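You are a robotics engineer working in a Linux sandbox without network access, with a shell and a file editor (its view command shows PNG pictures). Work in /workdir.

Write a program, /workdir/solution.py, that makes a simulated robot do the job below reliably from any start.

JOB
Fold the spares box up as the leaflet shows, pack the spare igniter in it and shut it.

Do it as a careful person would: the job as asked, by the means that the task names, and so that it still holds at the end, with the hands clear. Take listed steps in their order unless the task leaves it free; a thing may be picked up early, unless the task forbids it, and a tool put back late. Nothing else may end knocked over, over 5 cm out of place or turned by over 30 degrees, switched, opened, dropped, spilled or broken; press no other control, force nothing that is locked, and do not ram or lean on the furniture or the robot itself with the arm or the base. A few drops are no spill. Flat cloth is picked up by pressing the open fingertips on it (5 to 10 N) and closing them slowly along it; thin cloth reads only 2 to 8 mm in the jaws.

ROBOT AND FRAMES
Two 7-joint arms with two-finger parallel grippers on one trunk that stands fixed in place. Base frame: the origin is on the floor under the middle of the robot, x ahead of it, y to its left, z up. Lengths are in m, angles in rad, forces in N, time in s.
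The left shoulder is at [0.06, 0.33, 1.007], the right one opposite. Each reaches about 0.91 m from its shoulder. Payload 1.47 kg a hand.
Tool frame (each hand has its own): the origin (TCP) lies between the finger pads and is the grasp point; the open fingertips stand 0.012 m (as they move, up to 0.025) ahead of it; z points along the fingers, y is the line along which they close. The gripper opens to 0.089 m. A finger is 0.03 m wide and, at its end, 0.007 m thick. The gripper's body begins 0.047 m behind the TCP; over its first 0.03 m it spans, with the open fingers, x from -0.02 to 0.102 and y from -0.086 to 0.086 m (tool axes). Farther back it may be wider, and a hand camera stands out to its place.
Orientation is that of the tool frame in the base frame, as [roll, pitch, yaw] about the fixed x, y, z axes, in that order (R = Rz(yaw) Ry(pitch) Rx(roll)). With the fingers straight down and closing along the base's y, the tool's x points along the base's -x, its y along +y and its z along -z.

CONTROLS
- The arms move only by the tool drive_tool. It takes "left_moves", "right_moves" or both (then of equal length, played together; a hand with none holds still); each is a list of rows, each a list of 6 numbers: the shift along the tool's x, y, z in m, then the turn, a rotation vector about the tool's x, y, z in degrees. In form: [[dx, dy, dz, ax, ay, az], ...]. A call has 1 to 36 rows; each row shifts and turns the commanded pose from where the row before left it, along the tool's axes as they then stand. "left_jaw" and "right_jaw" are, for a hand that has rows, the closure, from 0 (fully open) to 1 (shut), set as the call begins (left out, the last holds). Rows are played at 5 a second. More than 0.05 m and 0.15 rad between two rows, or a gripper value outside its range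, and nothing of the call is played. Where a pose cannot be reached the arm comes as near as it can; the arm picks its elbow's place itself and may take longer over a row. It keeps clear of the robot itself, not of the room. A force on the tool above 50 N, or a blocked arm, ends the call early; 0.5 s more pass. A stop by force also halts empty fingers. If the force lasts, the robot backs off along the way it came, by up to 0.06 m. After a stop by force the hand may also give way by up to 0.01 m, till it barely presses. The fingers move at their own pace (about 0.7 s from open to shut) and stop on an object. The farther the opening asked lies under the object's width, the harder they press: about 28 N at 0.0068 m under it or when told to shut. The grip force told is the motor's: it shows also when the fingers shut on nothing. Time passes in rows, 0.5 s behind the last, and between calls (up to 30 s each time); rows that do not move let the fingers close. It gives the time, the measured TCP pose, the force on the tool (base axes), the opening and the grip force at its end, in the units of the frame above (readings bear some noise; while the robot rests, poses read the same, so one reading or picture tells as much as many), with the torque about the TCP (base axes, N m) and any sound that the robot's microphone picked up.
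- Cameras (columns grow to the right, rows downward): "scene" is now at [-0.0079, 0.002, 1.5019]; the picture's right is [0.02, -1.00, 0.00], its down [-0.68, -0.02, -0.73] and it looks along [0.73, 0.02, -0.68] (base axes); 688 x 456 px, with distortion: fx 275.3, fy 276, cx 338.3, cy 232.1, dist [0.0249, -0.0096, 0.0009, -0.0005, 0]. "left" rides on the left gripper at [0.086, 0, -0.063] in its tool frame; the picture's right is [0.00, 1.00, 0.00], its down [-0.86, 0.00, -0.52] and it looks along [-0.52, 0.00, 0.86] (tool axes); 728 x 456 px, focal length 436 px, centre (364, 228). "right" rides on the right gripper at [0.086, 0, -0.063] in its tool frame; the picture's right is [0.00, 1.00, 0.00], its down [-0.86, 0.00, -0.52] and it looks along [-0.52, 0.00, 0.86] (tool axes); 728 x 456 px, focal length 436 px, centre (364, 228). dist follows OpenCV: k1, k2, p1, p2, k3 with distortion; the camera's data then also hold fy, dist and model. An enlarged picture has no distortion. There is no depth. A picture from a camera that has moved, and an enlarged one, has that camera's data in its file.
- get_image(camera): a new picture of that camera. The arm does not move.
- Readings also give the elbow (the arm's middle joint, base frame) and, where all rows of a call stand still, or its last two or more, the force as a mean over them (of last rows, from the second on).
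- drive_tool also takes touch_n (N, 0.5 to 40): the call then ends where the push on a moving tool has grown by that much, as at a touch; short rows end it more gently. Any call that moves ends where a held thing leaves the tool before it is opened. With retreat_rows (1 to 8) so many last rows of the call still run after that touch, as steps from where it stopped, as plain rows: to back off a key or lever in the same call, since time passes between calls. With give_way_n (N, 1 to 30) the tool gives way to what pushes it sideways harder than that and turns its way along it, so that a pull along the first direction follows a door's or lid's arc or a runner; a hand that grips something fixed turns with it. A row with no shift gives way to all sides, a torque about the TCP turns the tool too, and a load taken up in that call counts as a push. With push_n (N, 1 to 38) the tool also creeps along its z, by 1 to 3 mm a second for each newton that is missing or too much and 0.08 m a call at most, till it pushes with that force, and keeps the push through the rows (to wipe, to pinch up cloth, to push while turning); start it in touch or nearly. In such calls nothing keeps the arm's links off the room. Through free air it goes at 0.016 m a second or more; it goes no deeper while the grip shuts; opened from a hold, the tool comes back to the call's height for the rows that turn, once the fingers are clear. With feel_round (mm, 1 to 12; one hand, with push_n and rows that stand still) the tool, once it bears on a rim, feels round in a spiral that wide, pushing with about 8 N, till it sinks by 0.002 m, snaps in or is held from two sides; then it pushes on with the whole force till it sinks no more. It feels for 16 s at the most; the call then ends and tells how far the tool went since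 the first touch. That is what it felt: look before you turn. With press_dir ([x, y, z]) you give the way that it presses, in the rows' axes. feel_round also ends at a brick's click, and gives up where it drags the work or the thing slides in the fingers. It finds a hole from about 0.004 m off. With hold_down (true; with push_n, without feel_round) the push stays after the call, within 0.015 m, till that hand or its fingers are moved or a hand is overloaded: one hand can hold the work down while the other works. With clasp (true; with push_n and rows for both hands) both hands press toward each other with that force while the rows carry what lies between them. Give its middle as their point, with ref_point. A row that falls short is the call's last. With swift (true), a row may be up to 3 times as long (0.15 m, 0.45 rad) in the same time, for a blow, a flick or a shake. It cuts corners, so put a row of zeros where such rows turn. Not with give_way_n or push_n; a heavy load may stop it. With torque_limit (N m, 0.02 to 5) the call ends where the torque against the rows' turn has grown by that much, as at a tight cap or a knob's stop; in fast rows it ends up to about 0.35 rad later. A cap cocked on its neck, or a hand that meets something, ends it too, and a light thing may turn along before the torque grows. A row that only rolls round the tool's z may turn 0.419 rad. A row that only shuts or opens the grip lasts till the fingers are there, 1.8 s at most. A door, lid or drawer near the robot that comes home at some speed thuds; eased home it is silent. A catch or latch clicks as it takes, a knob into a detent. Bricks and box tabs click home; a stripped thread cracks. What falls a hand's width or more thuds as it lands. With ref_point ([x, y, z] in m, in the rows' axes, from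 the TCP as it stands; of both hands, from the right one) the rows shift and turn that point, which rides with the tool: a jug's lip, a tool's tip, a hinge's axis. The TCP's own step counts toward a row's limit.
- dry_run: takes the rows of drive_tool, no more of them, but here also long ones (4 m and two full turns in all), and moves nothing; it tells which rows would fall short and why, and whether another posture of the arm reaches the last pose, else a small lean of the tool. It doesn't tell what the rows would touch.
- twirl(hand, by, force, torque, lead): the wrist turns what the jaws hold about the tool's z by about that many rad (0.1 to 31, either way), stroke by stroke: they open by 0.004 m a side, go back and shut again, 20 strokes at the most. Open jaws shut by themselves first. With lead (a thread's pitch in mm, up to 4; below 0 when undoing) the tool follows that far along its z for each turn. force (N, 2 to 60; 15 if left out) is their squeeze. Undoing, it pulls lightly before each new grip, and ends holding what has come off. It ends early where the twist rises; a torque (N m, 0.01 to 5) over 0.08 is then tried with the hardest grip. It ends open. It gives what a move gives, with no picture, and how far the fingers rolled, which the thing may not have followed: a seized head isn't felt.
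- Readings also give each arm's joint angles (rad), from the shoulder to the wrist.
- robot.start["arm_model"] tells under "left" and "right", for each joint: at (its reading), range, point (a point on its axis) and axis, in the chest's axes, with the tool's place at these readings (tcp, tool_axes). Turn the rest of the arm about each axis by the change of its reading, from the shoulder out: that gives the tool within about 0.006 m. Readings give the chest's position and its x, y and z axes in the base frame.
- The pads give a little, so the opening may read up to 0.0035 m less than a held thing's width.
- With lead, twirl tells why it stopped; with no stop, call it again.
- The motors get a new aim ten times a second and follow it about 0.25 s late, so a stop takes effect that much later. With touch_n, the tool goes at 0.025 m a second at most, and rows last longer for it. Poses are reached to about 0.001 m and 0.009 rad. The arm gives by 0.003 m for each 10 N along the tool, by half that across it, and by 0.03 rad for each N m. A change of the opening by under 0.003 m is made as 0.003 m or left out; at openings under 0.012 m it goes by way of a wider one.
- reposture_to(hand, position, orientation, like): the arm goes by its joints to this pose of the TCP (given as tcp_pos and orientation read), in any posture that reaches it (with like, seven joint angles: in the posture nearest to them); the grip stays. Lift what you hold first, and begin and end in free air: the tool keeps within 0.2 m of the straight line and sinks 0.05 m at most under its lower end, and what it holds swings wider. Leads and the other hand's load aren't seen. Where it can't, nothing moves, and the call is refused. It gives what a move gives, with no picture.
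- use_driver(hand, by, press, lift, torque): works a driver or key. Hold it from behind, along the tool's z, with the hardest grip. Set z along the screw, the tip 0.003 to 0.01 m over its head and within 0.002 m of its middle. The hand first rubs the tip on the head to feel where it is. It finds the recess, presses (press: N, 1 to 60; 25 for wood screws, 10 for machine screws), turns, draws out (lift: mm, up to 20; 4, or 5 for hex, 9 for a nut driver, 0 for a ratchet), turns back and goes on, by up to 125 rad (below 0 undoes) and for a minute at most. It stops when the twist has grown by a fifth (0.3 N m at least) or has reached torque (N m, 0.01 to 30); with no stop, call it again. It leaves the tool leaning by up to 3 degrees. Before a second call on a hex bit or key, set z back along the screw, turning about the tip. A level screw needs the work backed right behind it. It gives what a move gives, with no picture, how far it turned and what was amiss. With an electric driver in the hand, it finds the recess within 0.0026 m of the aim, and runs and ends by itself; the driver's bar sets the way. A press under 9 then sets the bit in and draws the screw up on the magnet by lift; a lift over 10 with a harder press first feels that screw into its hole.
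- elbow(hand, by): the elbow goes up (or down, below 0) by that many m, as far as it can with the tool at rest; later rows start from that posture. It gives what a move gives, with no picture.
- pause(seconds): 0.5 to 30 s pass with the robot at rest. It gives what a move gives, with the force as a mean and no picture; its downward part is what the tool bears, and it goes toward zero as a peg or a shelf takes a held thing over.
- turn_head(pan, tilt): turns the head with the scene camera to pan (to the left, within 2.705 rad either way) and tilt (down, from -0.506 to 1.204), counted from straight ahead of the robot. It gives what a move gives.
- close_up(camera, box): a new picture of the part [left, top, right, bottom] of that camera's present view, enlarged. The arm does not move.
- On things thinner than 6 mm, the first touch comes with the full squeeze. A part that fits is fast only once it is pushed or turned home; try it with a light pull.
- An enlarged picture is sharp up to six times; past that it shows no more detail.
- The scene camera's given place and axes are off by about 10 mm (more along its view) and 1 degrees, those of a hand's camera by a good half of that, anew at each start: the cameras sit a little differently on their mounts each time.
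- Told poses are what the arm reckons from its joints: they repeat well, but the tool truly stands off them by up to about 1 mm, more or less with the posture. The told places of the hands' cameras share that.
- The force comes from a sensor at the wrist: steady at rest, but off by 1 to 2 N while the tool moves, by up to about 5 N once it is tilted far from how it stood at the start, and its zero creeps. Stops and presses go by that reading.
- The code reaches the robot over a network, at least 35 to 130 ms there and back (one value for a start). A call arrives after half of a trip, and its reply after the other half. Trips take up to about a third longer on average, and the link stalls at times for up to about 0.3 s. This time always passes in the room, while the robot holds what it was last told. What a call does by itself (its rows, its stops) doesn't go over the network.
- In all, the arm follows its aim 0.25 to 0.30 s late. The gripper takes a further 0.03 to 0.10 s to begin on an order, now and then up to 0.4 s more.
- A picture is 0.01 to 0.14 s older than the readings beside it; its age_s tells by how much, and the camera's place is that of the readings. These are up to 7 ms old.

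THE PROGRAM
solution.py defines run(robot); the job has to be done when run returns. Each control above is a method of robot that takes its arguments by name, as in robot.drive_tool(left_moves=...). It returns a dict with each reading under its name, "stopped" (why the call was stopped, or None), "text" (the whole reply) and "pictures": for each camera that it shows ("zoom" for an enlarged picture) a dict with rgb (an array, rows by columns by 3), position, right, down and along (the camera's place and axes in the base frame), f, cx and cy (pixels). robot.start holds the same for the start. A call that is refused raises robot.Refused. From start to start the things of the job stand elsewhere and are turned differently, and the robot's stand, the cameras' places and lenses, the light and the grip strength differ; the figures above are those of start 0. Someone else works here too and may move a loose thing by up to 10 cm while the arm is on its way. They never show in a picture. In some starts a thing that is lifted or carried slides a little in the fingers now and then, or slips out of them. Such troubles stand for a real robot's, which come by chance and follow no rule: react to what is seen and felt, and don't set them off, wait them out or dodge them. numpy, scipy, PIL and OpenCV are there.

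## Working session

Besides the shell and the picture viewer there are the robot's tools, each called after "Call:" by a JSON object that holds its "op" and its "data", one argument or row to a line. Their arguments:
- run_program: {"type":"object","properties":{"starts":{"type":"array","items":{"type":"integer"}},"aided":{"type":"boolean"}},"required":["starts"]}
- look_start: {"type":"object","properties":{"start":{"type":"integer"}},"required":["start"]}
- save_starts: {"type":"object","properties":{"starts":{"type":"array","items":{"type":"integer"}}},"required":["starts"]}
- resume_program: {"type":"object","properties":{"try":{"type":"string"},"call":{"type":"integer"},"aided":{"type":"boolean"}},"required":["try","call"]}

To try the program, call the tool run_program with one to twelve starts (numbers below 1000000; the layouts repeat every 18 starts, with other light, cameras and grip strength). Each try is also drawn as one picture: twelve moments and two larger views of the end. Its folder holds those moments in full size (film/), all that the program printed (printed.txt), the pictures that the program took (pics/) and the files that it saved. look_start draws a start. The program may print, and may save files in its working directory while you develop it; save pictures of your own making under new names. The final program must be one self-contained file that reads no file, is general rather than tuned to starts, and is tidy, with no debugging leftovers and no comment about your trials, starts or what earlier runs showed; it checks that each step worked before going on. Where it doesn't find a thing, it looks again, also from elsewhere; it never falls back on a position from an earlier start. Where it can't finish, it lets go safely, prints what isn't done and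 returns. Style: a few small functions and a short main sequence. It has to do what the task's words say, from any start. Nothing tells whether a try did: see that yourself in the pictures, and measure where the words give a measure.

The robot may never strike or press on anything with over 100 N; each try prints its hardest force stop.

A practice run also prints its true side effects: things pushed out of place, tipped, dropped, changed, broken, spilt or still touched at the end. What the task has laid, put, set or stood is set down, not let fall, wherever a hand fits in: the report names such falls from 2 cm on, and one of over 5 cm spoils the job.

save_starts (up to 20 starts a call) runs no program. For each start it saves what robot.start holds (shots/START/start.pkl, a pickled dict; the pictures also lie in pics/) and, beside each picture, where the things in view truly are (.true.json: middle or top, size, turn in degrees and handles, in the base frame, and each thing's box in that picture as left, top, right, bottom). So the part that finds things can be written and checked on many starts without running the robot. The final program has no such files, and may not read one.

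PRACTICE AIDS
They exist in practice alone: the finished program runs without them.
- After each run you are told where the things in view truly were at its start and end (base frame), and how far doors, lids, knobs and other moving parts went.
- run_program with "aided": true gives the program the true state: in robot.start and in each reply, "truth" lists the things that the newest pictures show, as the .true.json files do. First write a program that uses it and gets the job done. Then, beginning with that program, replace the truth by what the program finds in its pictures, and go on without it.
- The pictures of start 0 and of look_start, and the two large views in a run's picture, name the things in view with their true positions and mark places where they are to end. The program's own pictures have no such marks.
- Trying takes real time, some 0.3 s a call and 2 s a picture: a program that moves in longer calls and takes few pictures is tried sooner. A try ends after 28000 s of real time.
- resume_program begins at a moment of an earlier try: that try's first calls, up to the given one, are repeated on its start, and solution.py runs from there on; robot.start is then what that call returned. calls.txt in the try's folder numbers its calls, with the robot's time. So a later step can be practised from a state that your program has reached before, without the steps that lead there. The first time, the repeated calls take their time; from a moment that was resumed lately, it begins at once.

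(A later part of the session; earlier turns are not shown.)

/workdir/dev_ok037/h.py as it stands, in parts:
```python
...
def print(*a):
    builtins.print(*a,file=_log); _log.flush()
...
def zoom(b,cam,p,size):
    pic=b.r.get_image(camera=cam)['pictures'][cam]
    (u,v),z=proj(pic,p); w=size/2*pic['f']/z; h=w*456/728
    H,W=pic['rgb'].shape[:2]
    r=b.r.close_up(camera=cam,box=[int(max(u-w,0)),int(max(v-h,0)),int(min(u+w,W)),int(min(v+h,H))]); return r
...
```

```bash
            job.fore, job.aft = (job.right, job.left) if job.box[1, 1] > 0 else (job.left, job.right)
            return
    raise Trouble("the blank is not to be seen")


def calibrate(job):
    """Correct the scene camera by looking at the blank with a hand's camera from two sides."""
    for _ in range(3):
        x, y, z = apply(job.box, [0, 0.05, 0])
        hand = job.left if y > 0 else job.right
        pictures = []
        for facing, ahead in ((1, 0.04), (1, 0.18), (-1, -0.12)):
            tip = [min(x, 0.5), y + ahead, z + 0.27]
            hand.go([job.to_box(tool(tip, camera=camera, opening=OPEN))
                     for camera in ([(1, 0)] if facing < 0 else []) + [(0, facing)]], OPEN)
            pictures.append(hand.picture())
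        hand.go(hand.home())
        before = job.box
        scene = job.close_up(apply(job.box, [0, 0.05, 0]), 0.26)
        job.box, _, share = fit_box(View(scene, z), job.box, {}, rise=0.02)
        if share > 0.7 and np.linalg.norm(job.box[:2, 3] - before[:2, 3]) < 0.015:
            job.box, job.correction = align_cameras(pictures, scene, job.box, {})
            return
        job.look()
    raise Trouble("the blank did not lie still")


def pressing(job, hand, box, height):
    """A shut hand over its pressing place on the blank, leaning toward its own shoulder."""
    along = 0.18 if hand is job.aft else 0.0 if job.angles.get("front") else -0.09
    tip = apply(box, [0, along, height])
    return job.to_box(tool(tip, 22 * unit([0.06, 0.33 * hand.side] - tip[:2]), (0.5, hand.side)))


def feel_level(job):
    """Touch the blank to learn the bench's true height."""
    hand = job.aft
    job.arrive({hand: pressing(job, hand, job.box, 0.03)}, {hand: 0})
    hand.touch(0.06)
    corners = apply(hand.at(), [[x, y, SHUT_TIP] for x in (-0.015, 0.015) for y in (-0.006, 0.006)])
    rise = pose((corners[:, 2].min() - CARD) * UP)
    job.box, job.correction = rise @ job.box, rise @ job.correction
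    job.leave(hand)
    job.go_home()


def off_stand(job):
    """How far the box is from its stand, as a multiple of what is good enough."""
    shift, turn = twist(job.stand, job.box)
    return max(abs(shift[0]) / 0.005, abs(shift[1]) / 0.012, abs(turn[2]) / 2)


def drag_to_stand(job):
    """Press on the blank with both hands and slide it to its stand. The fingers lag, so go on a bit."""
    for _ in range(6):
        job.arrive({hand: pressing(job, hand, job.box, 0.02) for hand in job.hands}, dict.fromkeys(job.hands, 0))
        for hand in job.hands:
            hand.touch()
        heights = {hand: hand.tip()[2] - 0.004 for hand in job.hands}
        boxes = [between(job.box, job.stand, share) for share in np.linspace(0, 1.15, 12)]
        job.go({hand: [pressing(job, hand, box, heights[hand]) for box in boxes] for hand in job.hands},
               step=0.008, turn=3)
        job.go({hand: shifted(hand.aim(), 0.02 * UP) for hand in job.hands}, step=0.006)
        job.box = job.stand
        job.leave()
        job.look()
        if off_stand(job) < 1:
            return
    raise Trouble("the blank would not slide to its stand")


def grasp_of(job, hand, place):
    """The hand's pose round an igniter at that place, leaning if it is far away."""
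    lean = np.clip(-200 * (spare_reach(hand.side, place[:3, 3]) - 0.01), 0, 25)
    toward_shoulder = unit([0.06, 0.33 * hand.side] - place[:2, 3])
    camera = place[:2, 0] * np.sign(place[:2, 0] @ -toward_shoulder)
    return job.to_box(tool(place[:3, 3] + 0.008 * UP, lean * toward_shoulder, camera, 0.044))


def pick_igniter(job, hand, igniter):
    """Take the igniter by its long sides, looking once more when the hand is over it."""
    for _ in range(4):
        grasp = grasp_of(job, hand, igniter)
        hand.go(shifted(grasp, 0.1 * UP), 0.075)
        expected, igniter = igniter, job.find_igniter(igniter[:3, 3])
        grasp = grasp_of(job, hand, igniter)
        if np.linalg.norm(twist(shifted(grasp, 0.1 * UP), hand.at())[0]) < 0.015:
            break
    hand.go([shifted(grasp, 0.09 * UP), shifted(grasp, 0.035 * UP)], step=0.02)
    if hand.go(grasp, touch_n=4, step=0.005) or not 0.028 < hand.grip(0) < 0.055:
        raise Trouble("the fingers did not get round the igniter")


def carry_igniter(hand, way):
    """Carry the igniter along the way, set it down and let go. Tells how high the hand was then."""
    hand.go(way, step=0.025, turn=5)
    held = hand.told("opening")
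    if held < 0.025:
        raise Trouble("the igniter slipped from the fingers")
    hand.touch(0.07)
    height = hand.tip()[2]
    hand.grip(held + 0.018)
    hand.shift(0.1 * UP, step=0.02)
    return height


def park_igniter(job, bench):
    """Put the igniter where it is out of the way and the fore hand can fetch it."""
    boxes = [between(job.box, job.stand, share) for share in np.linspace(0, 1, 6)]
    igniter = job.find_igniter(np.array([0.6, -0.15, job.box[2, 3]]))
    for _ in range(6):
        place = igniter[:3, 3]
        spot = choose_spot(bench, place, [job.fore.side], boxes, job.stand)
        if np.linalg.norm(spot - place) < 0.02 and abs(igniter[0, 0]) > 0.9:
            return igniter
        hand = job.fore if spare_reach(job.fore.side, place) > min(0, spare_reach(job.aft.side, place)) - 1e-9 else job.aft
        if hand is job.aft:
            spot = choose_spot(bench, place, [1, -1], [job.box])
        try:
            pick_igniter(job, hand, igniter)
            grasp = grasp_of(job, hand, pose(spot))
            carry_igniter(hand, [shifted(hand.aim(), 0.036 * UP), shifted(grasp, 0.036 * UP)])
        except Trouble:
            let_go(job)
        job.go_home()
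        igniter = job.find_igniter(spot)
    raise Trouble("the igniter could not be put aside")


def let_go(job):
    """Put down or release whatever the hands have, and take them up."""
    for hand in job.hands:
        opening = hand.told("opening")
        if hand.told("grasp_force") > 10 and opening > 0.001:
            if opening > 0.028:
                hand.shift(-0.08 * UP, touch_n=2, step=0.004)
            hand.grip(min(opening + 0.025, OPEN))
    job.go({hand: hand.at() @ pose(-0.04 * UP) for hand in job.hands}, step=0.01)
    job.leave()
E
cat > src/f_fold.py <<'E'


# ---------------------------------------------------------------- folding

def hold_floor(job, out):
    """Pin the box's floor to the bench with the aft hand, against a push from the side out."""
    job.aft.touch()
    job.aft.bear(23 * UP - 2 * out, tries=7)


def pry_up(job, out, edge, width, angle, finger):
    """Catch a flat panel's edge on the fore hand's pad and lift it until it stays off the bench.

    edge is the edge's distance from the box's middle, width that from the crease that gives,
    and finger(distance, height) the hand's pose.
    """
    fore, aft = job.fore, job.aft
    fore.touch(0.03)
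    height = fore.tip(out)[2]
    hold_floor(job, out)
    fore.go(finger(edge + 0.004, height - 0.0005), step=0.003)
    for _ in range(14):
        push, lift = fore.force() @ out, fore.force()[2]
        if push > 9:
            break
        fore.shift(np.clip((lift - 3) * 0.00025, -0.0007, 0.0007) * UP
                   - np.clip((11 - push) * 0.0005, 0.0008, 0.002) * out)
    else:
        raise Trouble("the finger did not feel the card's edge")
    found, pinned, start = fore.tip(out) @ out, aft.tip(), fore.aim()
    fore.go([shifted(start, (0.002 + width * sin(a)) * UP - (width * (1 - cos(a)) + min(a / 14, 1) * width / 14) * out)
             for a in np.linspace(0, angle, 9)[1:]], step=0.002)
    fore.go([shifted(fore.aim(), 0.7 * width * out - 0.013 * UP), finger(edge + 0.007, 0.003)], step=0.006)
    job.box = job.box @ pose((found - edge + (aft.tip() - pinned) @ out) * out)


def release_floor(job):
    job.aft.go(shifted(job.aft.at(), 0.012 * UP), step=0.005)


def fold_side(job, s, name):
    """Fold the near (s = -1) or far (1) side up, well past upright since it springs back."""
    fore, out = job.fore, np.array([s, 0, 0])

    def finger(distance, height, late=0):
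        return pad([s * distance, -0.014 - 0.015 * late, height], out, (6 * s, -14 * late), (0, -1))

    def pushing(a):
        radius = np.interp(a, [80, 95], [0.048, 0.039])
        return finger(0.0865 + CARD / 2 * sin(a) + radius * cos(a) - np.interp(a, [45, 80], [0.0045, 0.001]),
                      CARD / 2 * (1 - cos(a)) + radius * sin(a) - np.interp(a, [0, 40, 80, 95], [0.006, 0.009, 0.009, 0]),
                      np.interp(a, [50, 100], [0, 1]))

    job.arrive({fore: finger(0.145, 0.012), job.aft: tool([-0.02 * s, 0.016, 0.02], (0, 27), (0, 1))},
               {fore: OPEN, job.aft: 0})
    if job.angles.get(name, 0) < 15:
        pry_up(job, out, 0.1345, 0.048, 40, finger)
    else:
        hold_floor(job, out)
        fore.go(finger(0.141, 0.003), step=0.006)
    fore.go([pushing(a) for a in (10, 20, 30, 40, 50, 60, 70, 80, 95, 110, 125, 135, 141)], step=0.003)
    for a in range(143, 154, 2):
        if not 2 < np.linalg.norm(fore.force()) < 8:
            break
        fore.go(pushing(a))
    felt = np.linalg.norm(fore.force()) > 2
    job.wait(SET_TIME)
    fore.go([pushing(a) for a in (135, 120, 105, 90)]
            + [shifted(pushing(90), 0.02 * out + lift * UP) for lift in (0, 0.03)], step=0.01)
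    release_floor(job)
    if not felt:
        raise Trouble(f"the {name} slipped off the finger")


def fold_ear(job, s, e):
    """Fold a side's front (e = -1) or back (1) ear in while the other hand pinches that side."""
    pusher, keeper = (job.fore, job.aft) if e < 0 else (job.aft, job.fore)

    def pushing(a, gap=0.0, height=0.024):
        along, normal = np.array([-s * sin(a), e * cos(a)]), np.array([s * cos(a), e * sin(a)])
        finger = max(np.abs(normal) @ [0.006, 0.015], np.abs(normal) @ [0.013, 0.008])
        place = [s * 0.0885, e * 0.063] + 0.037 * along + (CARD / 2 + finger + gap) * normal
        return tool([*place, height], (0, 15 * e), (0, e))

    pinch = tool([s * 0.0878, -e * 0.018, 0.016], (5 * s, -20 * e), (0, -e))
    job.arrive({keeper: shifted(pinch, 0.05 * UP), pusher: pushing(-20, 0.008, 0.07)}, {keeper: 0.033, pusher: 0})
    job.go({keeper: pinch, pusher: pushing(-20, 0.008)}, step=0.02)
    if not 0.001 < keeper.grip(0) < 0.005:
        raise Trouble("the side is not between the fingers")
    pusher.go([pushing(a) for a in (0, 20, 40, 60, 80, 100, 120, 135, 148)], step=0.008)
    job.wait(SET_TIME)
    pusher.go([pushing(130), pushing(110), pushing(90), pushing(75, 0.008), pushing(75, 0.008, 0.07)], step=0.012)
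    keeper.grip(0.033)
    keeper.shift(0.05 * UP, step=0.02)


def raise_front(job):
    """Bend the front wall's creases, so that it stands off the bench. The aft hand stays pressing."""
    fore, out = job.fore, np.array([0, -1, 0])

    def finger(distance, height):
        return pad([0, -distance, height], out, (0, -6), (1, 0))

    def pushing(a):
        return finger(0.0665 + CARD / 2 * sin(a) + 0.101 * cos(a) - np.interp(a, [0, 30], [0.004, 0.007]),
                      CARD / 2 + 0.101 * sin(a) - np.interp(a, [0, 20, 60], [0.008, 0.012, 0.02]))

    bent = job.angles.get("front", 0) + job.angles.get("top", 0) > 15
    job.arrive({fore: finger(0.19, 0.06) if bent else finger(0.18, 0.012),
                job.aft: tool([0, 0.026, 0.02], (0, 38))}, {fore: OPEN, job.aft: 0})
    if bent:
        hold_floor(job, out)
        return
    pry_up(job, out, 0.1675, 0.055, 55, finger)
    fore.go([pushing(a) for a in (6, 13, 20, 30, 40, 50, 60, 70, 80)], step=0.004)
    fore.go([pushing(60), pushing(45), finger(0.19, 0.06)], step=0.015)


def roll_front(job):
    """Push the front wall up, its top over and the inner wall down, and squeeze the layers together."""
    fore = job.fore

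    def finger(y, height, lean=15, opening=0.05):
        return pad([0.03, y - 0.0665, height], [0, 1, 0], (0, -lean), (1, 0), opening)

    raise_front(job)
    fore.go(finger(-0.125, 0.1), step=0.03)
    fore.go(finger(-0.12, 0.045), 0.05, step=0.02)
    fore.go([finger(-0.012 - 0.085 * cos(a), 0.085 * sin(a)) for a in (35, 50, 65, 80, 90)], step=0.008)
    fore.go([finger(0.005 + 0.038 * cos(a) - 0.012 * sin(a), WALL + 0.038 * sin(a)) for a in range(75, -1, -15)]
            + [finger(0.043, 0.035, 8), finger(0.043, 0.026, 0), finger(0.034, 0.018, 0, 0.036)], step=0.006)
    fore.grip(0.0375)
    fore.go(finger(0.032, 0.0055, 0, 0.036), step=0.004)
    fore.grip(0.028)
    fore.go(finger(0.024, 0.0055, 0, 0.027), step=0.004)
    fore.grip(0)
    job.aft.bear(22 * UP)
    fore.bear([0, 0, 0])
    for pull in ([0, 6, 0], [0, 12, 0], [0, 12, -4], [0, 12, -4], [0, 15, -6], [0, 15, -6]):
        if fore.told("opening") < 0.0097:
            break
        fore.bear(pull, tries=2)
    fore.bear([0, 0, 0])
    layers = fore.told("opening")
    fore.grip(0.033)
    fore.go(shifted(fore.at(), 0.07 * UP), step=0.02)
    release_floor(job)
    if not 0.007 < layers < 0.011:
        raise Trouble("the inner wall did not come down against the front wall")


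def seat_tabs(job):
    """Press on the front wall's top until the inner wall's tabs click into their slots."""
    fore = job.fore
    job.arrive({fore: tool([0, -0.0635, 0.065])}, {fore: 0})
    fore.touch()
    for force in (8, 16, 24):
        fore.bear(force * UP, tries=3)
    job.wait(SET_TIME)
    fore.go(shifted(fore.at(), 0.012 * UP), step=0.005)
    if job.clicks < 2:
        raise Trouble("the tabs did not click home")


def crease_back(job):
    """Fold the back wall up by tipping the tray over it, and set the tray down again."""
    aft = job.aft

    def pinch(a, height=0.02):
        return np.linalg.inv(folded({"back": a})["back"]) @ tool([0, -0.0635, height])

    job.fore.go(tool([0, -0.3, 0.12], (0, -20)))
    job.arrive({aft: pinch(0, 0.07)}, {aft: 0.038})
    aft.go(pinch(0), step=0.02)
    if not 0.007 < aft.grip(0) < 0.012:
        raise Trouble("the front wall is not between the fingers")
    aft.go([pinch(a) for a in (*range(10, 81, 10), 86)], step=0.02, turn=6)
    job.wait(SET_TIME)
    aft.go([pinch(a) for a in range(80, -1, -10)], step=0.03, turn=6)
    aft.grip(0.038)
    aft.go(pinch(0, 0.07), step=0.02)


def flap_grip(back, flap, gap=0.0):
    """The hand's pose round the flap, reaching in from the flap's free edge."""
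    hand = turn_about(np.zeros(3), [-90, 0, 0]) @ tool([0, 0, gap])
    return folded({"back": back, "flap": flap})["flap"] @ shifted(hand, [0, 0.247, CARD / 2])


def fold_wing(job, s, back):
    """Sweep a wing of the lid in with the side of the fore hand's fingers."""
    fore, lid = job.fore, folded({"back": back})["lid"]
    axis, beside = np.array([sin(15), cos(15)]), np.array([-cos(15), sin(15)])

    def finger(edge):
        x, z = edge - 0.015 * beside
        return lid @ tool([s * (0.082 + x), 0.188, CARD / 2 + z], (15 * s, 6))

    def pushing(a, gap=0.0):
        along, late = np.array([cos(a), sin(a)]), np.interp(a, [60, 80], [0, 1])
        on_edge = 0.041 * along - 0.013 * axis + (np.interp(a, [0, 8, 40, 70], [0.002, 0.004, 0.003, 0]) - gap) * beside
        on_face = 0.03 * along + CARD / 2 * np.array([sin(a), -cos(a)])
        return finger((1 - late) * on_edge + late * on_face)

    fore.go(finger(np.array([0.052, 0.05])), 0)
    fore.go([finger(np.array([0.052, 0])), pushing(0, 0.012)], step=0.015)
    free = fore.force()
    fore.go([pushing(a) for a in (0, 4, 8, 15, 25, 35, 45, 60, 70, 80, 95, 110, 125, 140, 150, 163)], step=0.003)
    felt = np.linalg.norm(fore.force() - free) > 1.2
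    job.wait(SET_TIME)
    fore.go([pushing(a) for a in range(145, 80, -15)] + [finger(np.array([0.045, 0.06]))], step=0.01)
    if not felt:
        raise Trouble("a wing slipped off the finger")


def fold_wings_and_flap(job):
    """Hold the lid by its flap, fold the wings in, then bend the flap only so far that it stays springy."""
    aft, back, flap = job.aft, job.angles["back"] + 5, job.angles.get("flap", 0)
    job.look()
    aft.go([shifted(aft.aim(), 0.12 * UP), shifted(flap_grip(back, flap, 0.07), 0.05 * UP),
            flap_grip(back, flap, 0.06)], OPEN)
    aft.go(flap_grip(back, flap), step=0.02)
    if not 0.001 < aft.grip(0) < 0.005:
        raise Trouble("the flap is not between the fingers")
    aft.go(flap_grip(55, 0), step=0.01, turn=5)
    for s in (-1, 1):
        fold_wing(job, s, 55)
    job.fore.go(tool([0, -0.25, 0.14], (0, -20)))
    aft.go([flap_grip(55, a) for a in (20, 40, 60, 80, 95)], step=0.01, turn=5)
    job.wait(SET_TIME)
    aft.go(flap_grip(52, 57), step=0.01, turn=6)
    aft.grip(0.047)
    aft.go(flap_grip(52, 57, 0.05), step=0.02)
    aft.go([shifted(aft.aim(), 0.08 * UP), tool([0, 0.3, 0.24], (0, 10))])


def pack_igniter(job):
    """Fetch the igniter, carry it low over the front wall and set it on the box's floor."""
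    fore = job.fore
    pick_igniter(job, fore, job.find_igniter(job.spot))
    job.look()
    inside = tool([0, 0, 0.008], opening=0.044)
    way = [shifted(fore.aim(), 0.02 * UP)] + [shifted(inside, offset) for offset in (
        [0, -0.135, 0.02], [0, -0.12, WALL + 0.012], [0, 0, WALL + 0.012])]
    height = carry_igniter(fore, way)
    job.leave(fore)
    place = apply(np.linalg.inv(job.box), job.find_igniter(job.box[:3, 3])[:3, 3])
    if height > 0.035 or np.abs(place[:2]).max() > 0.025:
        raise Trouble("the igniter does not lie on the box's floor")


def shut_lid(job):
    """Bring the lid over with the aft hand while the fore hand steers the flap behind the front wall."""
    fore, aft = job.fore, job.aft

    def behind(back, lid, distance, lean=50, gap=0.0):
        """The outer face of the aft hand's leading finger on the lid."""
        under = gap + 0.0035 * abs(sin(back + lid + lean))
        point = apply(folded({"back": back, "lid": lid})["lid"], [0, 0.115 + distance, -under])
        return pad(point, [0, -1, 0], (0, lean), (1, 0), OPEN + 0.007)

    def astride(gape):
        """One finger behind the back wall and one on the lid, which is open by gape."""
        lean = gape + np.degrees(np.arcsin((0.013 * cos(gape) + 0.002) / 0.092))
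        return pad([0, 0.0688, 0.037], [0, 1, 0], (0, lean), (1, 0))

    def corner(y, z, lean):
        return tool([0, y - 0.015 * cos(lean), z - 0.015 * sin(lean)], (0, -lean), (0, -1))

    def steering(flap, gape=25, gap=0.0):
        _, y, z = apply(folded({"back": 90, "lid": 90 - gape, "flap": flap})["flap"], [0, 0.263, -gap])
        return corner(y + 0.004, z, 15)

    backstop, start = corner(-0.069, 0.035, 35), behind(38, 0, 0.112, gap=0.01)
    job.go({fore: shifted(backstop, [0, -0.05, 0.1]), aft: shifted(start, [0, 0.05, 0.08])}, {fore: 0, aft: OPEN})
    job.look()
    job.go({fore: [shifted(backstop, [0, -0.02, 0]), backstop], aft: [shifted(start, [0, 0.03, 0.02]), start]}, step=0.02)
    aft.go([behind(*stage) for stage in ((50, 0, 0.112), (60, 1, 0.111), (70, 2, 0.11), (80, 3, 0.108), (90, 5, 0.105),
                                         (90, 15, 0.098, 51), (90, 25, 0.092, 52), (90, 35, 0.086, 52))], step=0.008)
    aft.go([astride(gape) for gape in (45, 40, 35, 30, 24)], step=0.005, turn=3)
    ready = steering(55, gap=0.012)
    fore.go([shifted(backstop, [0, -0.04, 0]), shifted(ready, [0, -0.03, 0]), ready], step=0.015)
    fore.go([steering(flap) for flap in (55, 65, 75, 85, 97)], step=0.003)
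    job.go({fore: [steering(97, gape) for gape in (22, 19, 16)], aft: [astride(gape) for gape in (21, 18, 15)]},
           step=0.003, turn=2)
    fore.shift([0, -0.06, 0.03], step=0.015)
    free = aft.force()
    for gape in (11, 7, 3, -1):
        aft.go(astride(gape), step=0.003, turn=2)
        if np.linalg.norm(aft.force() - free) > 7:
            break
    else:
        job.wait(SET_TIME)
    aft.shift([0, 0.009, 0.03], step=0.003)
    aft.shift(0.08 * UP, step=0.02)
E
cat > src/g_main.py <<'E'


# ---------------------------------------------------------------- the job

def get_ready(job):
    """Find everything, put the igniter aside and slide the blank to where it is folded."""
    clear_the_view(job)
    find_blank(job)
    calibrate(job)
    feel_level(job)
    bench = Bench(job.survey(), job.box)
    job.stand = choose_stand(bench, job.box)
    job.spot = park_igniter(job, bench)[:3, 3]
    drag_to_stand(job)


def carry_out(job, action, arguments, expected):
    """Do a step and see whether its creases stand as expected. If not, do it again."""
    for _ in range(3):
        trouble = None
        try:
            if off_stand(job) > 3 and not job.angles.get("back"):
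                drag_to_stand(job)
            action(job, *arguments)
            job.leave()
        except Trouble as error:
            trouble = error
            let_go(job)
        job.angles.update(expected)
        job.look(*expected)
        astray = [name for name, angle in expected.items() if abs(job.angles[name] - angle) > 18]
        if not trouble and not astray:
            job.angles.update(expected)
            return
    raise trouble or Trouble(f"not standing as it should: {', '.join(astray)}")


STEPS = [
    ("fold the near side up", fold_side, (-1, "near side"), {"near side": 85}),
    ("fold the far side up", fold_side, (1, "far side"), {"far side": 85}),
    ("fold the near back ear in", fold_ear, (-1, 1), {"near back ear": 87}),
    ("fold the far back ear in", fold_ear, (1, 1), {"far back ear": 87}),
    ("fold the near front ear in", fold_ear, (-1, -1), {"near front ear": 87}),
    ("fold the far front ear in", fold_ear, (1, -1), {"far front ear": 87}),
    ("roll the front wall over the ears", roll_front, (), {"front": 90, "top": 90, "inner": 90}),
    ("seat the tabs in their slots", seat_tabs, (), {"front": 90, "near side": 89, "far side": 89}),
    ("fold the back wall up", crease_back, (), {"back": 40}),
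    ("fold the wings and the flap in", fold_wings_and_flap, (), {"back": 42, "near wing": 92, "far wing": 92, "flap": 55}),
    ("pack the igniter", pack_igniter, (), {}),
    ("shut the lid", shut_lid, (), {"back": 90, "lid": 90, "flap": 90}),
]


def run(robot):
    job = Job(robot)
    steps = list(STEPS)
    try:
        get_ready(job)
        while steps:
            carry_out(job, *steps[0][1:])
            steps.pop(0)
    except Trouble as trouble:
        print(f"Stopped because {trouble}. Not done: {'; '.join(step[0] for step in steps)}.")
    try:
        if steps:
            let_go(job)
        job.go_home()
    except Trouble as trouble:
        print(f"The hands could not be taken away because {trouble}.")
E
cat > dev/harness.py <<'E'


# ======== dev harness
import builtins, pickle as _pk, traceback as _tb
np.set_printoptions(precision=1,suppress=True,linewidth=200)
_log=open('log.txt','w')
def L(*a): builtins.print(*a,file=_log); _log.flush()
SH={'back wall':'BW','lid':'LID','right back ear':'rbe','left back ear':'lbe','right front ear':'rfe','left front ear':'lfe','right lid wing':'rw','left lid wing':'lw','right side':'RS','left side':'LS','lid flap':'flap','front wall':'FW','wall top':'WT','inner wall':'IW'}
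PREV={}; N=[0]; TR={}; JOB=[]
def tr_ang():
    now={v:round(TR[k]['now']) for k,v in SH.items() if k in TR}; ch={v:a for v,a in now.items() if abs(a-PREV.get(v,0))>1}; PREV.update(ch)
    return ' '.join(f'{v}={a}' for v,a in ch.items())
def tr_box(job):
    b=TR.get('spares box')
    if not b: return ''
    yaw=np.degrees(np.arctan2(-job.box[0,1],job.box[1,1]))
    return 'err %s %.1f'%((job.box[:3,3]-np.array(b['centre'])+[0,0,0.0012])*1000,(yaw-b['yaw']+180)%360-180)+(' tilt %s'%b['tilt'] if b.get('tilt') else '')
class Spy:
    def __init__(s,r): s._r=r; s.start=r.start; s.Refused=r.Refused
    def __getattr__(s,k):
        def f(**kw):
            N[0]+=1; r=getattr(s._r,k)(**kw)
            if 'truth' in r:
                TR.clear(); TR.update({t['name'].replace('spares box ',''):t for t in r['truth']})
            st=r.get('stopped'); fr=[x for x in _tb.extract_stack() if x.name not in('f','go','call','w','<module>','go_checked')][-2:]
            where='%s:%d'%(fr[-1].name,fr[-1].lineno) if fr[-1].name not in('shift','grip','touch','bear','wait') else '%s<%s:%d'%(fr[-1].name,fr[-2].name,fr[-2].lineno)
            if st and 'as much as' not in st: L('  !!STOP',N[0],where,st[:130])
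            for l in r['text'].split('\n'):
                if any(w in l for w in('short','heard','clear of')): L('  !!',N[0],where,l[:170])
            if 'left_tcp_pos' in r and JOB:
                j=JOB[0]; R=j.box[:3,:3].T
                L('    .',N[0],where,'F',R@r[j.fore.name+'_contact_force'],'A',R@r[j.aft.name+'_contact_force'],'o %.1f %.1f'%(r[j.fore.name+'_opening']*1000,r[j.aft.name+'_opening']*1000),tr_ang())
                if k=='drive_tool' and not st:
                    for h in j.hands:
                        d=np.linalg.norm(np.array(r[h.name+'_tcp_pos'])-h.target[:3,3])
                        if d>0.016: L('  !!OFF',N[0],where,h.name,'%.0f'%(d*1000),np.array(r[h.name+'_joint angles']))
            return r
        return f
def wrap(owner,name,after):
    fn=getattr(owner,name) if owner else globals()[name]
    def w(*a,**k):
        try: r=fn(*a,**k)
        except Trouble as e:
            if not getattr(e,'seen',0): L('  !!TROUBLE',N[0],name,e); e.seen=1
            raise
        after(r,*a); return r
    if owner: setattr(owner,name,w)
    else: globals()[name]=w
    return w
_init=Job.__init__
def _i(s,r): _init(s,r); JOB[:]=[s]
Job.__init__=_i
def state(j): return dict(box=j.box.tolist(),stand=j.stand.tolist(),angles={k:float(v) for k,v in j.angles.items()},corr=j.correction.tolist(),clicks=j.clicks,spot=np.array(getattr(j,'spot',[0,0,0])).tolist(),fore=j.fore.name)
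def mark(name,j):
    L('== %s call %d t %.0f'%(name,N[0],j.reading['t']),tr_box(j),j.box[:3,3]*1000,'q',*[np.array(h.told('joint angles')) for h in j.hands][:2*JOINTS]); open('states.txt','a').write(repr((N[0],name,state(j)))+'\n')
JOINTS=0
for n in('clear_the_view','find_blank','calibrate','feel_level','park_igniter','drag_to_stand'): wrap(None,n,lambda r,j,*a,n=n:mark(n,j))
wrap(None,'carry_out',lambda r,j,act,args,e:mark(act.nm+str(args),j))
for n in('pick_igniter','carry_igniter'): wrap(None,n,lambda r,*a,n=n:L('  ',n,r))
for i,s_ in enumerate(STEPS):
    w_=wrap(None,s_[1].__name__,lambda *a:0); w_.nm=s_[1].__name__; STEPS[i]=(s_[0],w_)+s_[2:]
wrap(None,'locate_box',lambda r,v,b,a,c:L('   fit q %.2f'%r[2],{k:int(r[1][k]) for k in c} if c else ''))
wrap(Job,'look',lambda r,j,*c:L('   look',N[0],tr_box(j)))
def _ig(r,j,near):
    g=TR.get('spare igniter'); L('   igniter',N[0],r[:2,3]*1000,*(['err',(r[:2,3]-g['centre'][:2])*1000,'%.0f'%((np.degrees(np.arctan2(r[1,0],r[0,0]))-g['yaw']+90)%180-90)] if g else []))
wrap(Job,'find_igniter',_ig)
def hand_boxes(o):
    h=o/2; t=float(tip_length(o)); w=0.052+0.034*o/OPEN
    return [(-.015,.015,h,h+.013,-.02,t-.007),(-.015,.015,-h-.013,-h,-.02,t-.007),(-.015,.015,h,h+.006,0,t),(-.015,.015,-h-.006,-h,0,t),(-.013,.013,-w,w,-.09,-.036),(-.028,.028,-.052,.052,-.1,-.047),(-.036,.036,-.052,.052,-.155,-.1),(-.057,-.033,-.02,.02,-.12,-.083),(.073,.108,-.014,.014,-.1,-.066),(.033,.08,-.006,.006,-.13,-.09),(-.045,.045,-.045,.045,-.23,-.155),(-.07,.07,-.07,.07,-.32,-.23)]
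def box_pts(bx): return np.concatenate([np.stack(np.meshgrid(*[np.linspace(b[2*i],b[2*i+1],max(2,int((b[2*i+1]-b[2*i])/0.02)+1)) for i in range(3)]),-1).reshape(-1,3) for b in bx])
def clear(TA,ja,TB,jb):
    best=(9,0)
    for T1,j1,T2,j2 in((TA,ja,TB,jb),(TB,jb,TA,ja)):
        p=apply(np.linalg.inv(T2)@T1,box_pts(hand_boxes(j1)))
        for k,b in enumerate(hand_boxes(j2)):
            b=np.array(b); e=np.maximum(b[0::2]-p,p-b[1::2]); d=np.linalg.norm(np.maximum(e,0),axis=1)+np.minimum(e.max(1),0); best=min(best,(d.min(),k))
    return best
_go=Job.go
def go_checked(s,ways,openings=None,**kw):
    P=sweep([[h.target,*map(s.to_base,np.reshape(ways.get(h,h.aim()),(-1,4,4)))] for h in s.hands],0.04,10); o=[max(h.told('opening'),(openings or {}).get(h,0)) for h in s.hands]
    worst=min([clear(a,o[0],b,o[1]) for a,b in list(zip(*P))[1:] if np.linalg.norm(a[:3,3]-b[:3,3])<0.3],default=(9,0))
    if worst[0]<0.003: L('  !!CLEAR',N[0]+1,'%.0f mm part %d'%(worst[0]*1000,worst[1]))
    return _go(s,ways,openings,**kw)
Job.go=go_checked
_run=run
def run(robot):
    try: _run(Spy(robot))
    except Exception: L(_tb.format_exc()); raise
    L('END',N[0],tr_ang())
def resume(robot,st,call):
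    N[0]=call; r=Spy(robot); r.start=dict(r.start,pictures=r.get_image(camera='scene')['pictures']); j=Job(r)
    j.box,j.stand,j.correction=map(np.array,(st['box'],st['stand'],st['corr'])); j.angles=st['angles']; j.clicks=st['clicks']; j.spot=np.array(st['spot'])
    if st['fore']=='left': j.fore,j.aft=j.left,j.right
    return j
E
cat > dev/mk.sh <<'E'
#!/bin/bash
# mk.sh final | dev [extra.py]
cd /workdir; if [ "$1" = final ]; then cat src/[a-g]_*.py > solution.py; else shift; cat src/[a-g]_*.py dev/harness.py "$@" > solution.py; fi; python3 -m py_compile solution.py; wc -l solution.py
E
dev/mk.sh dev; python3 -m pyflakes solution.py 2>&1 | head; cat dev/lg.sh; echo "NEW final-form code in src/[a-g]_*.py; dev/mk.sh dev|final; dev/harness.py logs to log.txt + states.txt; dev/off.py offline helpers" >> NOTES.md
```

```text
1243 solution.py
python3.13: No module named pyflakes
#!/bin/bash
cd /workdir; d=$(ls -d runs/* | tail -${1:-1}); for x in $d; do echo $x; cat $x/log.txt | sed -e 's/; the commanded pose now lies.*got//' -e 's/the force on the tool changed by as much as was asked/touch/' | grep -v -E "^(left|right)_(torque|elbow|grasp|orient)|chest|head pan"; cat $x/printed.txt | tail -8; done
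```

```bash
cd /workdir && wc -l src/*.py dev/harness.py && cat > dev/lg.sh <<'E'
#!/bin/bash
# lg.sh [n last runs] [v]
cd /workdir; for x in $(ls -d runs/* | tail -${1:-1}); do echo "## $x"; if [ -n "$2" ]; then cat $x/log.txt; else grep -v -E '^    \.|^   (look|fit)' $x/log.txt; fi | cut -c1-190; tail -4 $x/printed.txt; done
E
```

```text
  154 src/a_base.py
  219 src/b_vision.py
   43 src/c_plan.py
  206 src/d_robot.py
  163 src/e_setup.py
  295 src/f_fold.py
   69 src/g_main.py
   94 dev/harness.py
 1243 total
```

Call:
{"op": "run_program", "data": {
  "starts": [8],
  "aided": true
}}

```text
start 8: the program ran to its end; ended at 643 s after 295 calls; force stops 0; side effects: none; picture: runs/038_start8/film.png
truly, at the start (base frame, m): spares box middle [0.561, 0.11, 0.741], turned 14.0 degrees; spare igniter middle [0.523, -0.232, 0.756], turned -156.0 degrees; spares box inside top [0.56, 0.111, 0.743], turned 14.0 degrees; spares box back wall middle [0.539, 0.198, 0.741], turned to -0.0 degrees (shut 90.0, open 0.0); spares box left back ear middle [0.432, 0.171, 0.741], turned to 0.0 degrees (shut 90.0, open 0.0); spares box lid middle [0.519, 0.281, 0.741], turned to -0.0 degrees (shut 90.0, open 0.0); spares box left lid wing middle [0.421, 0.26, 0.741], turned to 0.0 degrees (shut 90.0, open 0.0); spares box left side middle [0.453, 0.083, 0.741], turned to 0.0 degrees (shut 90.0, open 0.0); spares box lid flap middle [0.499, 0.36, 0.741], turned to 0.0 degrees (shut 90.0, open 0.0); spares box right back ear middle [0.646, 0.224, 0.741], turned to 0.0 degrees (shut 90.0, open 0.0); spares box right lid wing middle [0.615, 0.308, 0.741], turned to 0.0 degrees (shut 90.0, open 0.0); spares box right side middle [0.668, 0.136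, 0.741], turned to 0.0 degrees (shut 90.0, open 0.0); spares box front wall middle [0.582, 0.022, 0.741], turned to -0.0 degrees (shut 90.0, open 0.0); spares box left front ear middle [0.475, -0.006, 0.741], turned to -0.0 degrees (shut 90.0, open 0.0); spares box wall top middle [0.589, -0.005, 0.741], turned to -0.0 degrees (shut 90.0, open 0.0); spares box inner wall middle [0.595, -0.031, 0.741], turned to 0.0 degrees (shut 90.0, open 0.0)
truly, at the end (base frame, m): spares box middle [0.476, 0.049, 0.741], turned 0.0 degrees; spares box inside top [0.476, 0.05, 0.743], turned 0.0 degrees; spares box left back ear middle [0.417, 0.112, 0.766], turned to 89.4 degrees (shut 90.0, open 0.0); spares box back wall middle [0.476, 0.116, 0.766], turned to 87.4 degrees (shut 90.0, open 0.0)
truly, parts that move: spares box back wall turns from 90 (shut) to 0 (open) degrees: -0 at the start, -0 to 90.5 on the way, 87.4 at the end; spares box left back ear turns from 90 (shut) to 0 (open) degrees: 0 at the start, -10.6 to 144 on the way, 89.4 at the end; spares box lid turns from 90 (shut) to 0 (open) degrees: -0 at the start, -0.2 to 93.4 on the way, 93.4 at the end; spares box left lid wing turns from 90 (shut) to 0 (open) degrees: 0 at the start, 0 to 156.2 on the way, 92.3 at the end; spares box left side turns from 90 (shut) to 0 (open) degrees: 0 at the start, 0 to 139.6 on the way, 89.4 at the end; spares box lid flap turns from 90 (shut) to 0 (open) degrees: 0 at the start, -0.4 to 93.4 on the way, 86.3 at the end; spares box right back ear turns from 90 (shut) to 0 (open) degrees: 0 at the start, -13.1 to 146 on the way, 89.4 at the end; spares box right lid wing turns from 90 (shut) to 0 (open) degrees: 0 at the start, 0 to 153.8 on the way, 91 at the end
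```

```bash
cd /workdir; dev/lg.sh; grep -E '^   (look|fit)' runs/038_start8/log.txt | cut -c1-110 | paste -sd' ' | sed 's/   */ /g' | cut -c1-2500; ls -la --time-style=full-iso runs/038_start8 | awk '{print $7,$9}'
```

```text
## runs/038_start8
== clear_the_view call 6 t 14 err [ -11.  -110.    10.2] -14.0 [550.   0. 750.] q
== find_blank call 7 t 14 err [  4.9 -15.6  -5.1] -0.7 [565.9  94.4 734.7] q
== calibrate call 15 t 29 err [-0.5 -0.8 -6.3] -0.3 [560.5 109.2 733.5] q
== feel_level call 22 t 43 err [-0.3 -1.1 -1.9] -0.5 [560.7 108.9 738.9] q
   igniter 24 [ 514.4 -234.9] err [-8.6 -2.9] -0
== park_igniter call 24 t 43 err [-0.3 -1.1 -1.9] -0.5 [560.7 108.9 738.9] q
== drag_to_stand call 51 t 94 err [-0.6 -0.7 -1.9] 0.3 [483.4  49.3 738.9] q
== fold_side(-1, 'near side') call 77 t 151 err [-0.6 -0.7 -1.9] 0.2 [484.4  50.3 738.9] q
== fold_side(1, 'far side') call 105 t 208 err [-1.1 -1.1 -0.9] -0.1 [483.9  48.9 738.9] q
== fold_ear(-1, 1) call 118 t 238 err [-1.6 -0.9 -0.9] -0.2 [481.4  49.1 738.9] q
== fold_ear(1, 1) call 131 t 270 err [-1.2 -0.9 -1.9] -0.2 [479.8  49.1 738.9] q
== fold_ear(-1, -1) call 144 t 301 err [-1.6 -0.8 -0.9] -0.4 [478.4  49.2 738.9] q
== fold_ear(1, -1) call 157 t 333 err [-1.1 -0.9 -1.9] -0.5 [476.9  49.1 738.9] q
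== roll_front() call 202 t 408 err [-1.4  0.3 -0.9] 0.1 [476.6  51.3 738.9] q
  !! 206 shift<touch:463 heard: click, click
== seat_tabs() call 218 t 436 err [-1.3 -0.  -1.9] -0.1 [475.7  51.  738.9] q
== crease_back() call 232 t 471 err [-1.1  0.1 -0.9] -0.3 [475.9  51.1 738.9] q
== fold_wings_and_flap() call 259 t 566 err [-1.   1.5 -0.9] -0.5 [474.   51.5 738.9] q
   igniter 260 [ 514.3 -235.1] err [-8.7 -3.1] -1
   igniter 262 [ 514.3 -235. ] err [-8.7 -3. ] -0
   pick_igniter None
   carry_igniter 0.011153685067659288
   igniter 273 [478.2  51.5] err [-4.8  0.5] 0
== pack_igniter() call 275 t 590 err [-0.8  1.1 -0.9] -0.5 [474.2  51.1 738.9] q
== shut_lid() call 293 t 638 err [-1.3 -0.6 -0.9] -0.7 [474.7  48.4 738.9] q
END 295 
 fit q 0.89 look 17 err [-0.3 -1.1 -6.3] -0.5 fit q 0.90 look 26 err [-0.3 -0.6 -1.9] -0.4 fit q 0.86 look 33 err [-0.6 0.1 -1.9] -0.3 fit q 0.85 look 35 err [-0.7 -0.1 -1.9] -0.4 fit q 0.86 look 42 err [-0.1 -0.2 -1.9] -0.4 fit q 0.86 look 44 err [ 0. -0.2 -1.9] -0.5 fit q 0.88 look 51 err [-0.6 -0.7 -1.9] 0.3 fit q 0.85 look 53 err [-0.4 -0.9 -1.9] 0.2 fit q 0.93 {'near side': 84} look 77 err [-0.6 -0.7 -1.9] 0.2 fit q 0.92 look 79 err [-0.4 -0.9 -1.9] 0.2 fit q 0.92 {'far side': 83} look 105 err [-1.1 -1.1 -0.9] -0.1 fit q 0.94 look 107 err [-1.3 -0.4 -0.9] 0.0 fit q 0.89 {'near back ear': 87} look 118 err [-1.6 -0.9 -0.9] -0.2 fit q 0.90 look 120 err [-1.7 -1.1 -0.9] 0.0 fit q 0.96 {'far back ear': 84} look 131 err [-1.2 -0.9 -1.9] -0.2 fit q 0.98 look 133 err [-1.1 -0.1 -1.9] -0.3 fit q 0.96 {'near front ear': 87} look 144 err [-1.6 -0.8 -0.9] -0.4 fit q 0.96 look 146 err [-1.4 -1.1 -0.9] -0.4 fit q 0.96 {'far front ear': 86} look 157 err [-1.1 -0.9 -1.9] -0.5 fit q 0.96 look 159 err [-1.2 -0.7 -1.9] -0.7 fit q 0.95 {'front': 89, 'top': 90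, 'inner': 90} look 202 err [-1.4 0.3 -0.9] 0.1 fit q 0.96 look 204 err [-1.4 0.2 -0.9] 0.1 fit q 0.96 {'front': 89, 'near side': 89, 'far side': 89} look 218 err [-1.3 -0. -1.9] -0.1 fit q 0.97 look 221 err [-1.3 0.3 -1.9] -0.1 fit q 0.95 {'back': 38} look 232 err [-1.1 0.1 -0.9] -0.3 fit q 0.95 look 233 err [-1.3 0.1 -0.9] -0.3 fit q 0.98 {'back': 42, 'near wing': 91, 'far wing': 93, 'flap': 56} look 259 err [-1. 1.5 -0.9] -0.5 fit q 0.97 look 267 err [-0.8 1. -0.9] -0.5 fit q 0.98 look 275 err [-0.8 1.1 -0.9] -0.5 fit q 0.99 look 277 err [-0.8 1.5 -0.9] -0.5 fit q 0.98 {'back': 86, 'lid': 91, 'flap': 90} look 293 err [-1.3 -0.6 -0.9] -0.7
 
09:55:51.122106755 .
09:49:55.962093774 ..
00:00:00.000000000 calls.txt
09:55:51.098106754 film
00:00:00.000000000 film.png
09:55:38.387423474 log.txt
09:55:36.271292001 pics
09:49:56.269166746 printed.txt
09:49:55.970672714 solution.py
09:55:36.706106228 states.txt
```

View /workdir/runs/038_start8/film.png

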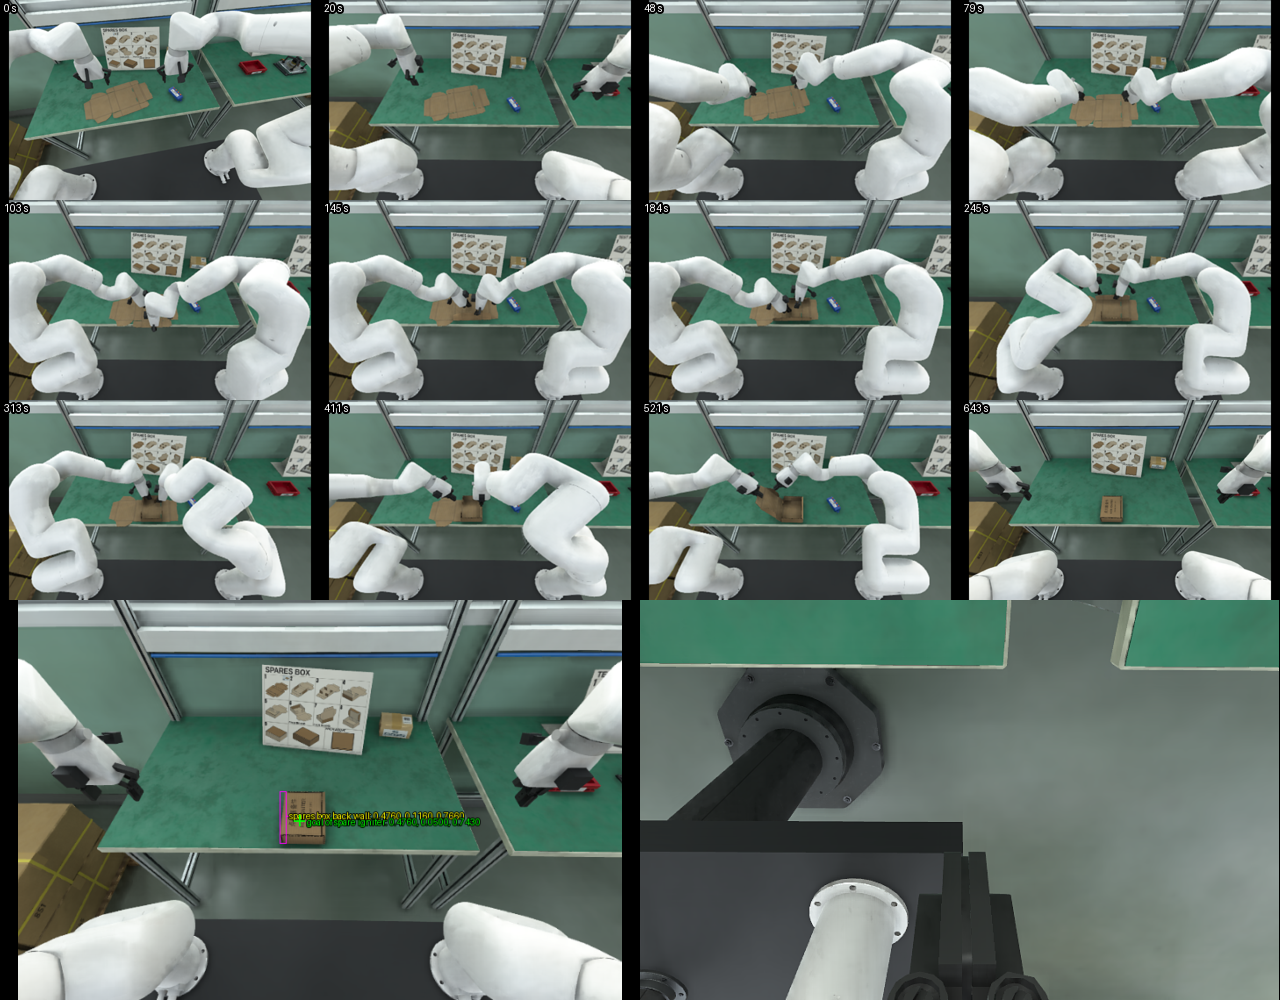

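```bash
cd /workdir && cp -r src src_038 && python3 - <<'E'
import cv2,numpy as np
d='runs/038_start8/pics/'
ims=[cv2.resize(cv2.imread(d+f'{n}_zoom.png'),(640,480)) for n in('260','262','273','293')]
cv2.imwrite('pics/t.png',np.vstack([np.hstack(ims[:2]),np.hstack(ims[2:])]))
print([cv2.imread(d+f'{n}_zoom.png').shape for n in('023','260','262','273','293')])
E
```

```text
[ WARN:0@0.007] global loadsave.cpp:275 findDecoder imread_('runs/038_start8/pics/260_zoom.png'): can't open/read file: check file path/integrity
Traceback (most recent call last):
  File "<stdin>", line 3, in <module>
cv2.error: OpenCV(4.12.0) /io/opencv/modules/imgproc/src/resize.cpp:4208: error: (-215:Assertion failed) !ssize.empty() in function 'resize'
```

View /workdir/pics/t.png

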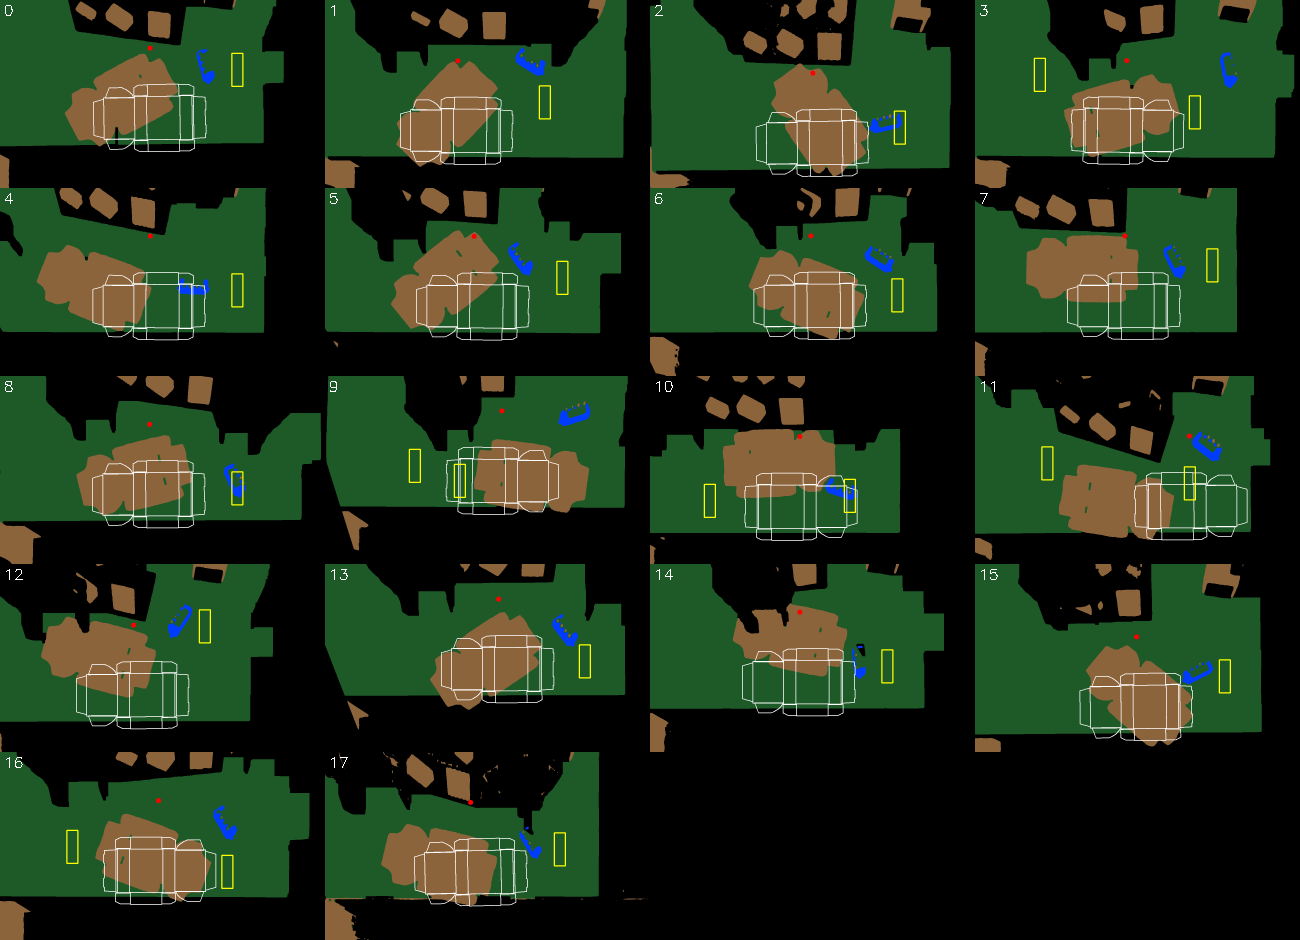

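```bash
cd /workdir && ls runs/038_start8/pics | grep png | paste -sd' '; grep -n -E 'close_up' runs/038_start8/calls.txt | tail -9 | cut -c1-60; python3 - <<'E'
import cv2,numpy as np,glob
f=sorted(glob.glob('runs/038_start8/pics/*zoom.png'))
ims=[cv2.resize(cv2.imread(x),(640,480)) for x in (f[-7],f[-6],f[-4],f[-1])]
cv2.imwrite('pics/t.png',np.vstack([np.hstack(ims[:2]),np.hstack(ims[2:])]))
print([cv2.imread(x).shape for x in f[:4]+f[-7:]])
E
```

```text
000_left.png 000_right.png 000_scene.png 008_scene.png 009_zoom.png 011_left.png 014_left.png 017_left.png 019_zoom.png 022_zoom.png 029_zoom.png 030_zoom.png 033_zoom.png 042_zoom.png 045_zoom.png 054_zoom.png 056_zoom.png 065_zoom.png 068_zoom.png 097_zoom.png 100_zoom.png 130_zoom.png 132_zoom.png 145_zoom.png 147_zoom.png 160_zoom.png 162_zoom.png 175_zoom.png 177_zoom.png 190_zoom.png 192_zoom.png 238_zoom.png 240_zoom.png 256_zoom.png 259_zoom.png 271_zoom.png 272_zoom.png 301_zoom.png 302_zoom.png 304_zoom.png 309_zoom.png 316_zoom.png 318_zoom.png 320_zoom.png 337_zoom.png
233:233 471.0 s close_up
259:259 566.0 s close_up
260:260 566.5 s close_up
262:262 568.3 s close_up
267:267 574.3 s close_up
273:273 589.3 s close_up
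275:275 590.4 s close_up
277:277 594.1 s close_up
293:293 638.0 s close_up
[(452, 688, 3), (452, 688, 3), (452, 688, 3), (452, 688, 3), (452, 688, 3), (452, 688, 3), (452, 688, 3), (452, 688, 3), (452, 688, 3), (452, 688, 3), (452, 688, 3)]
```

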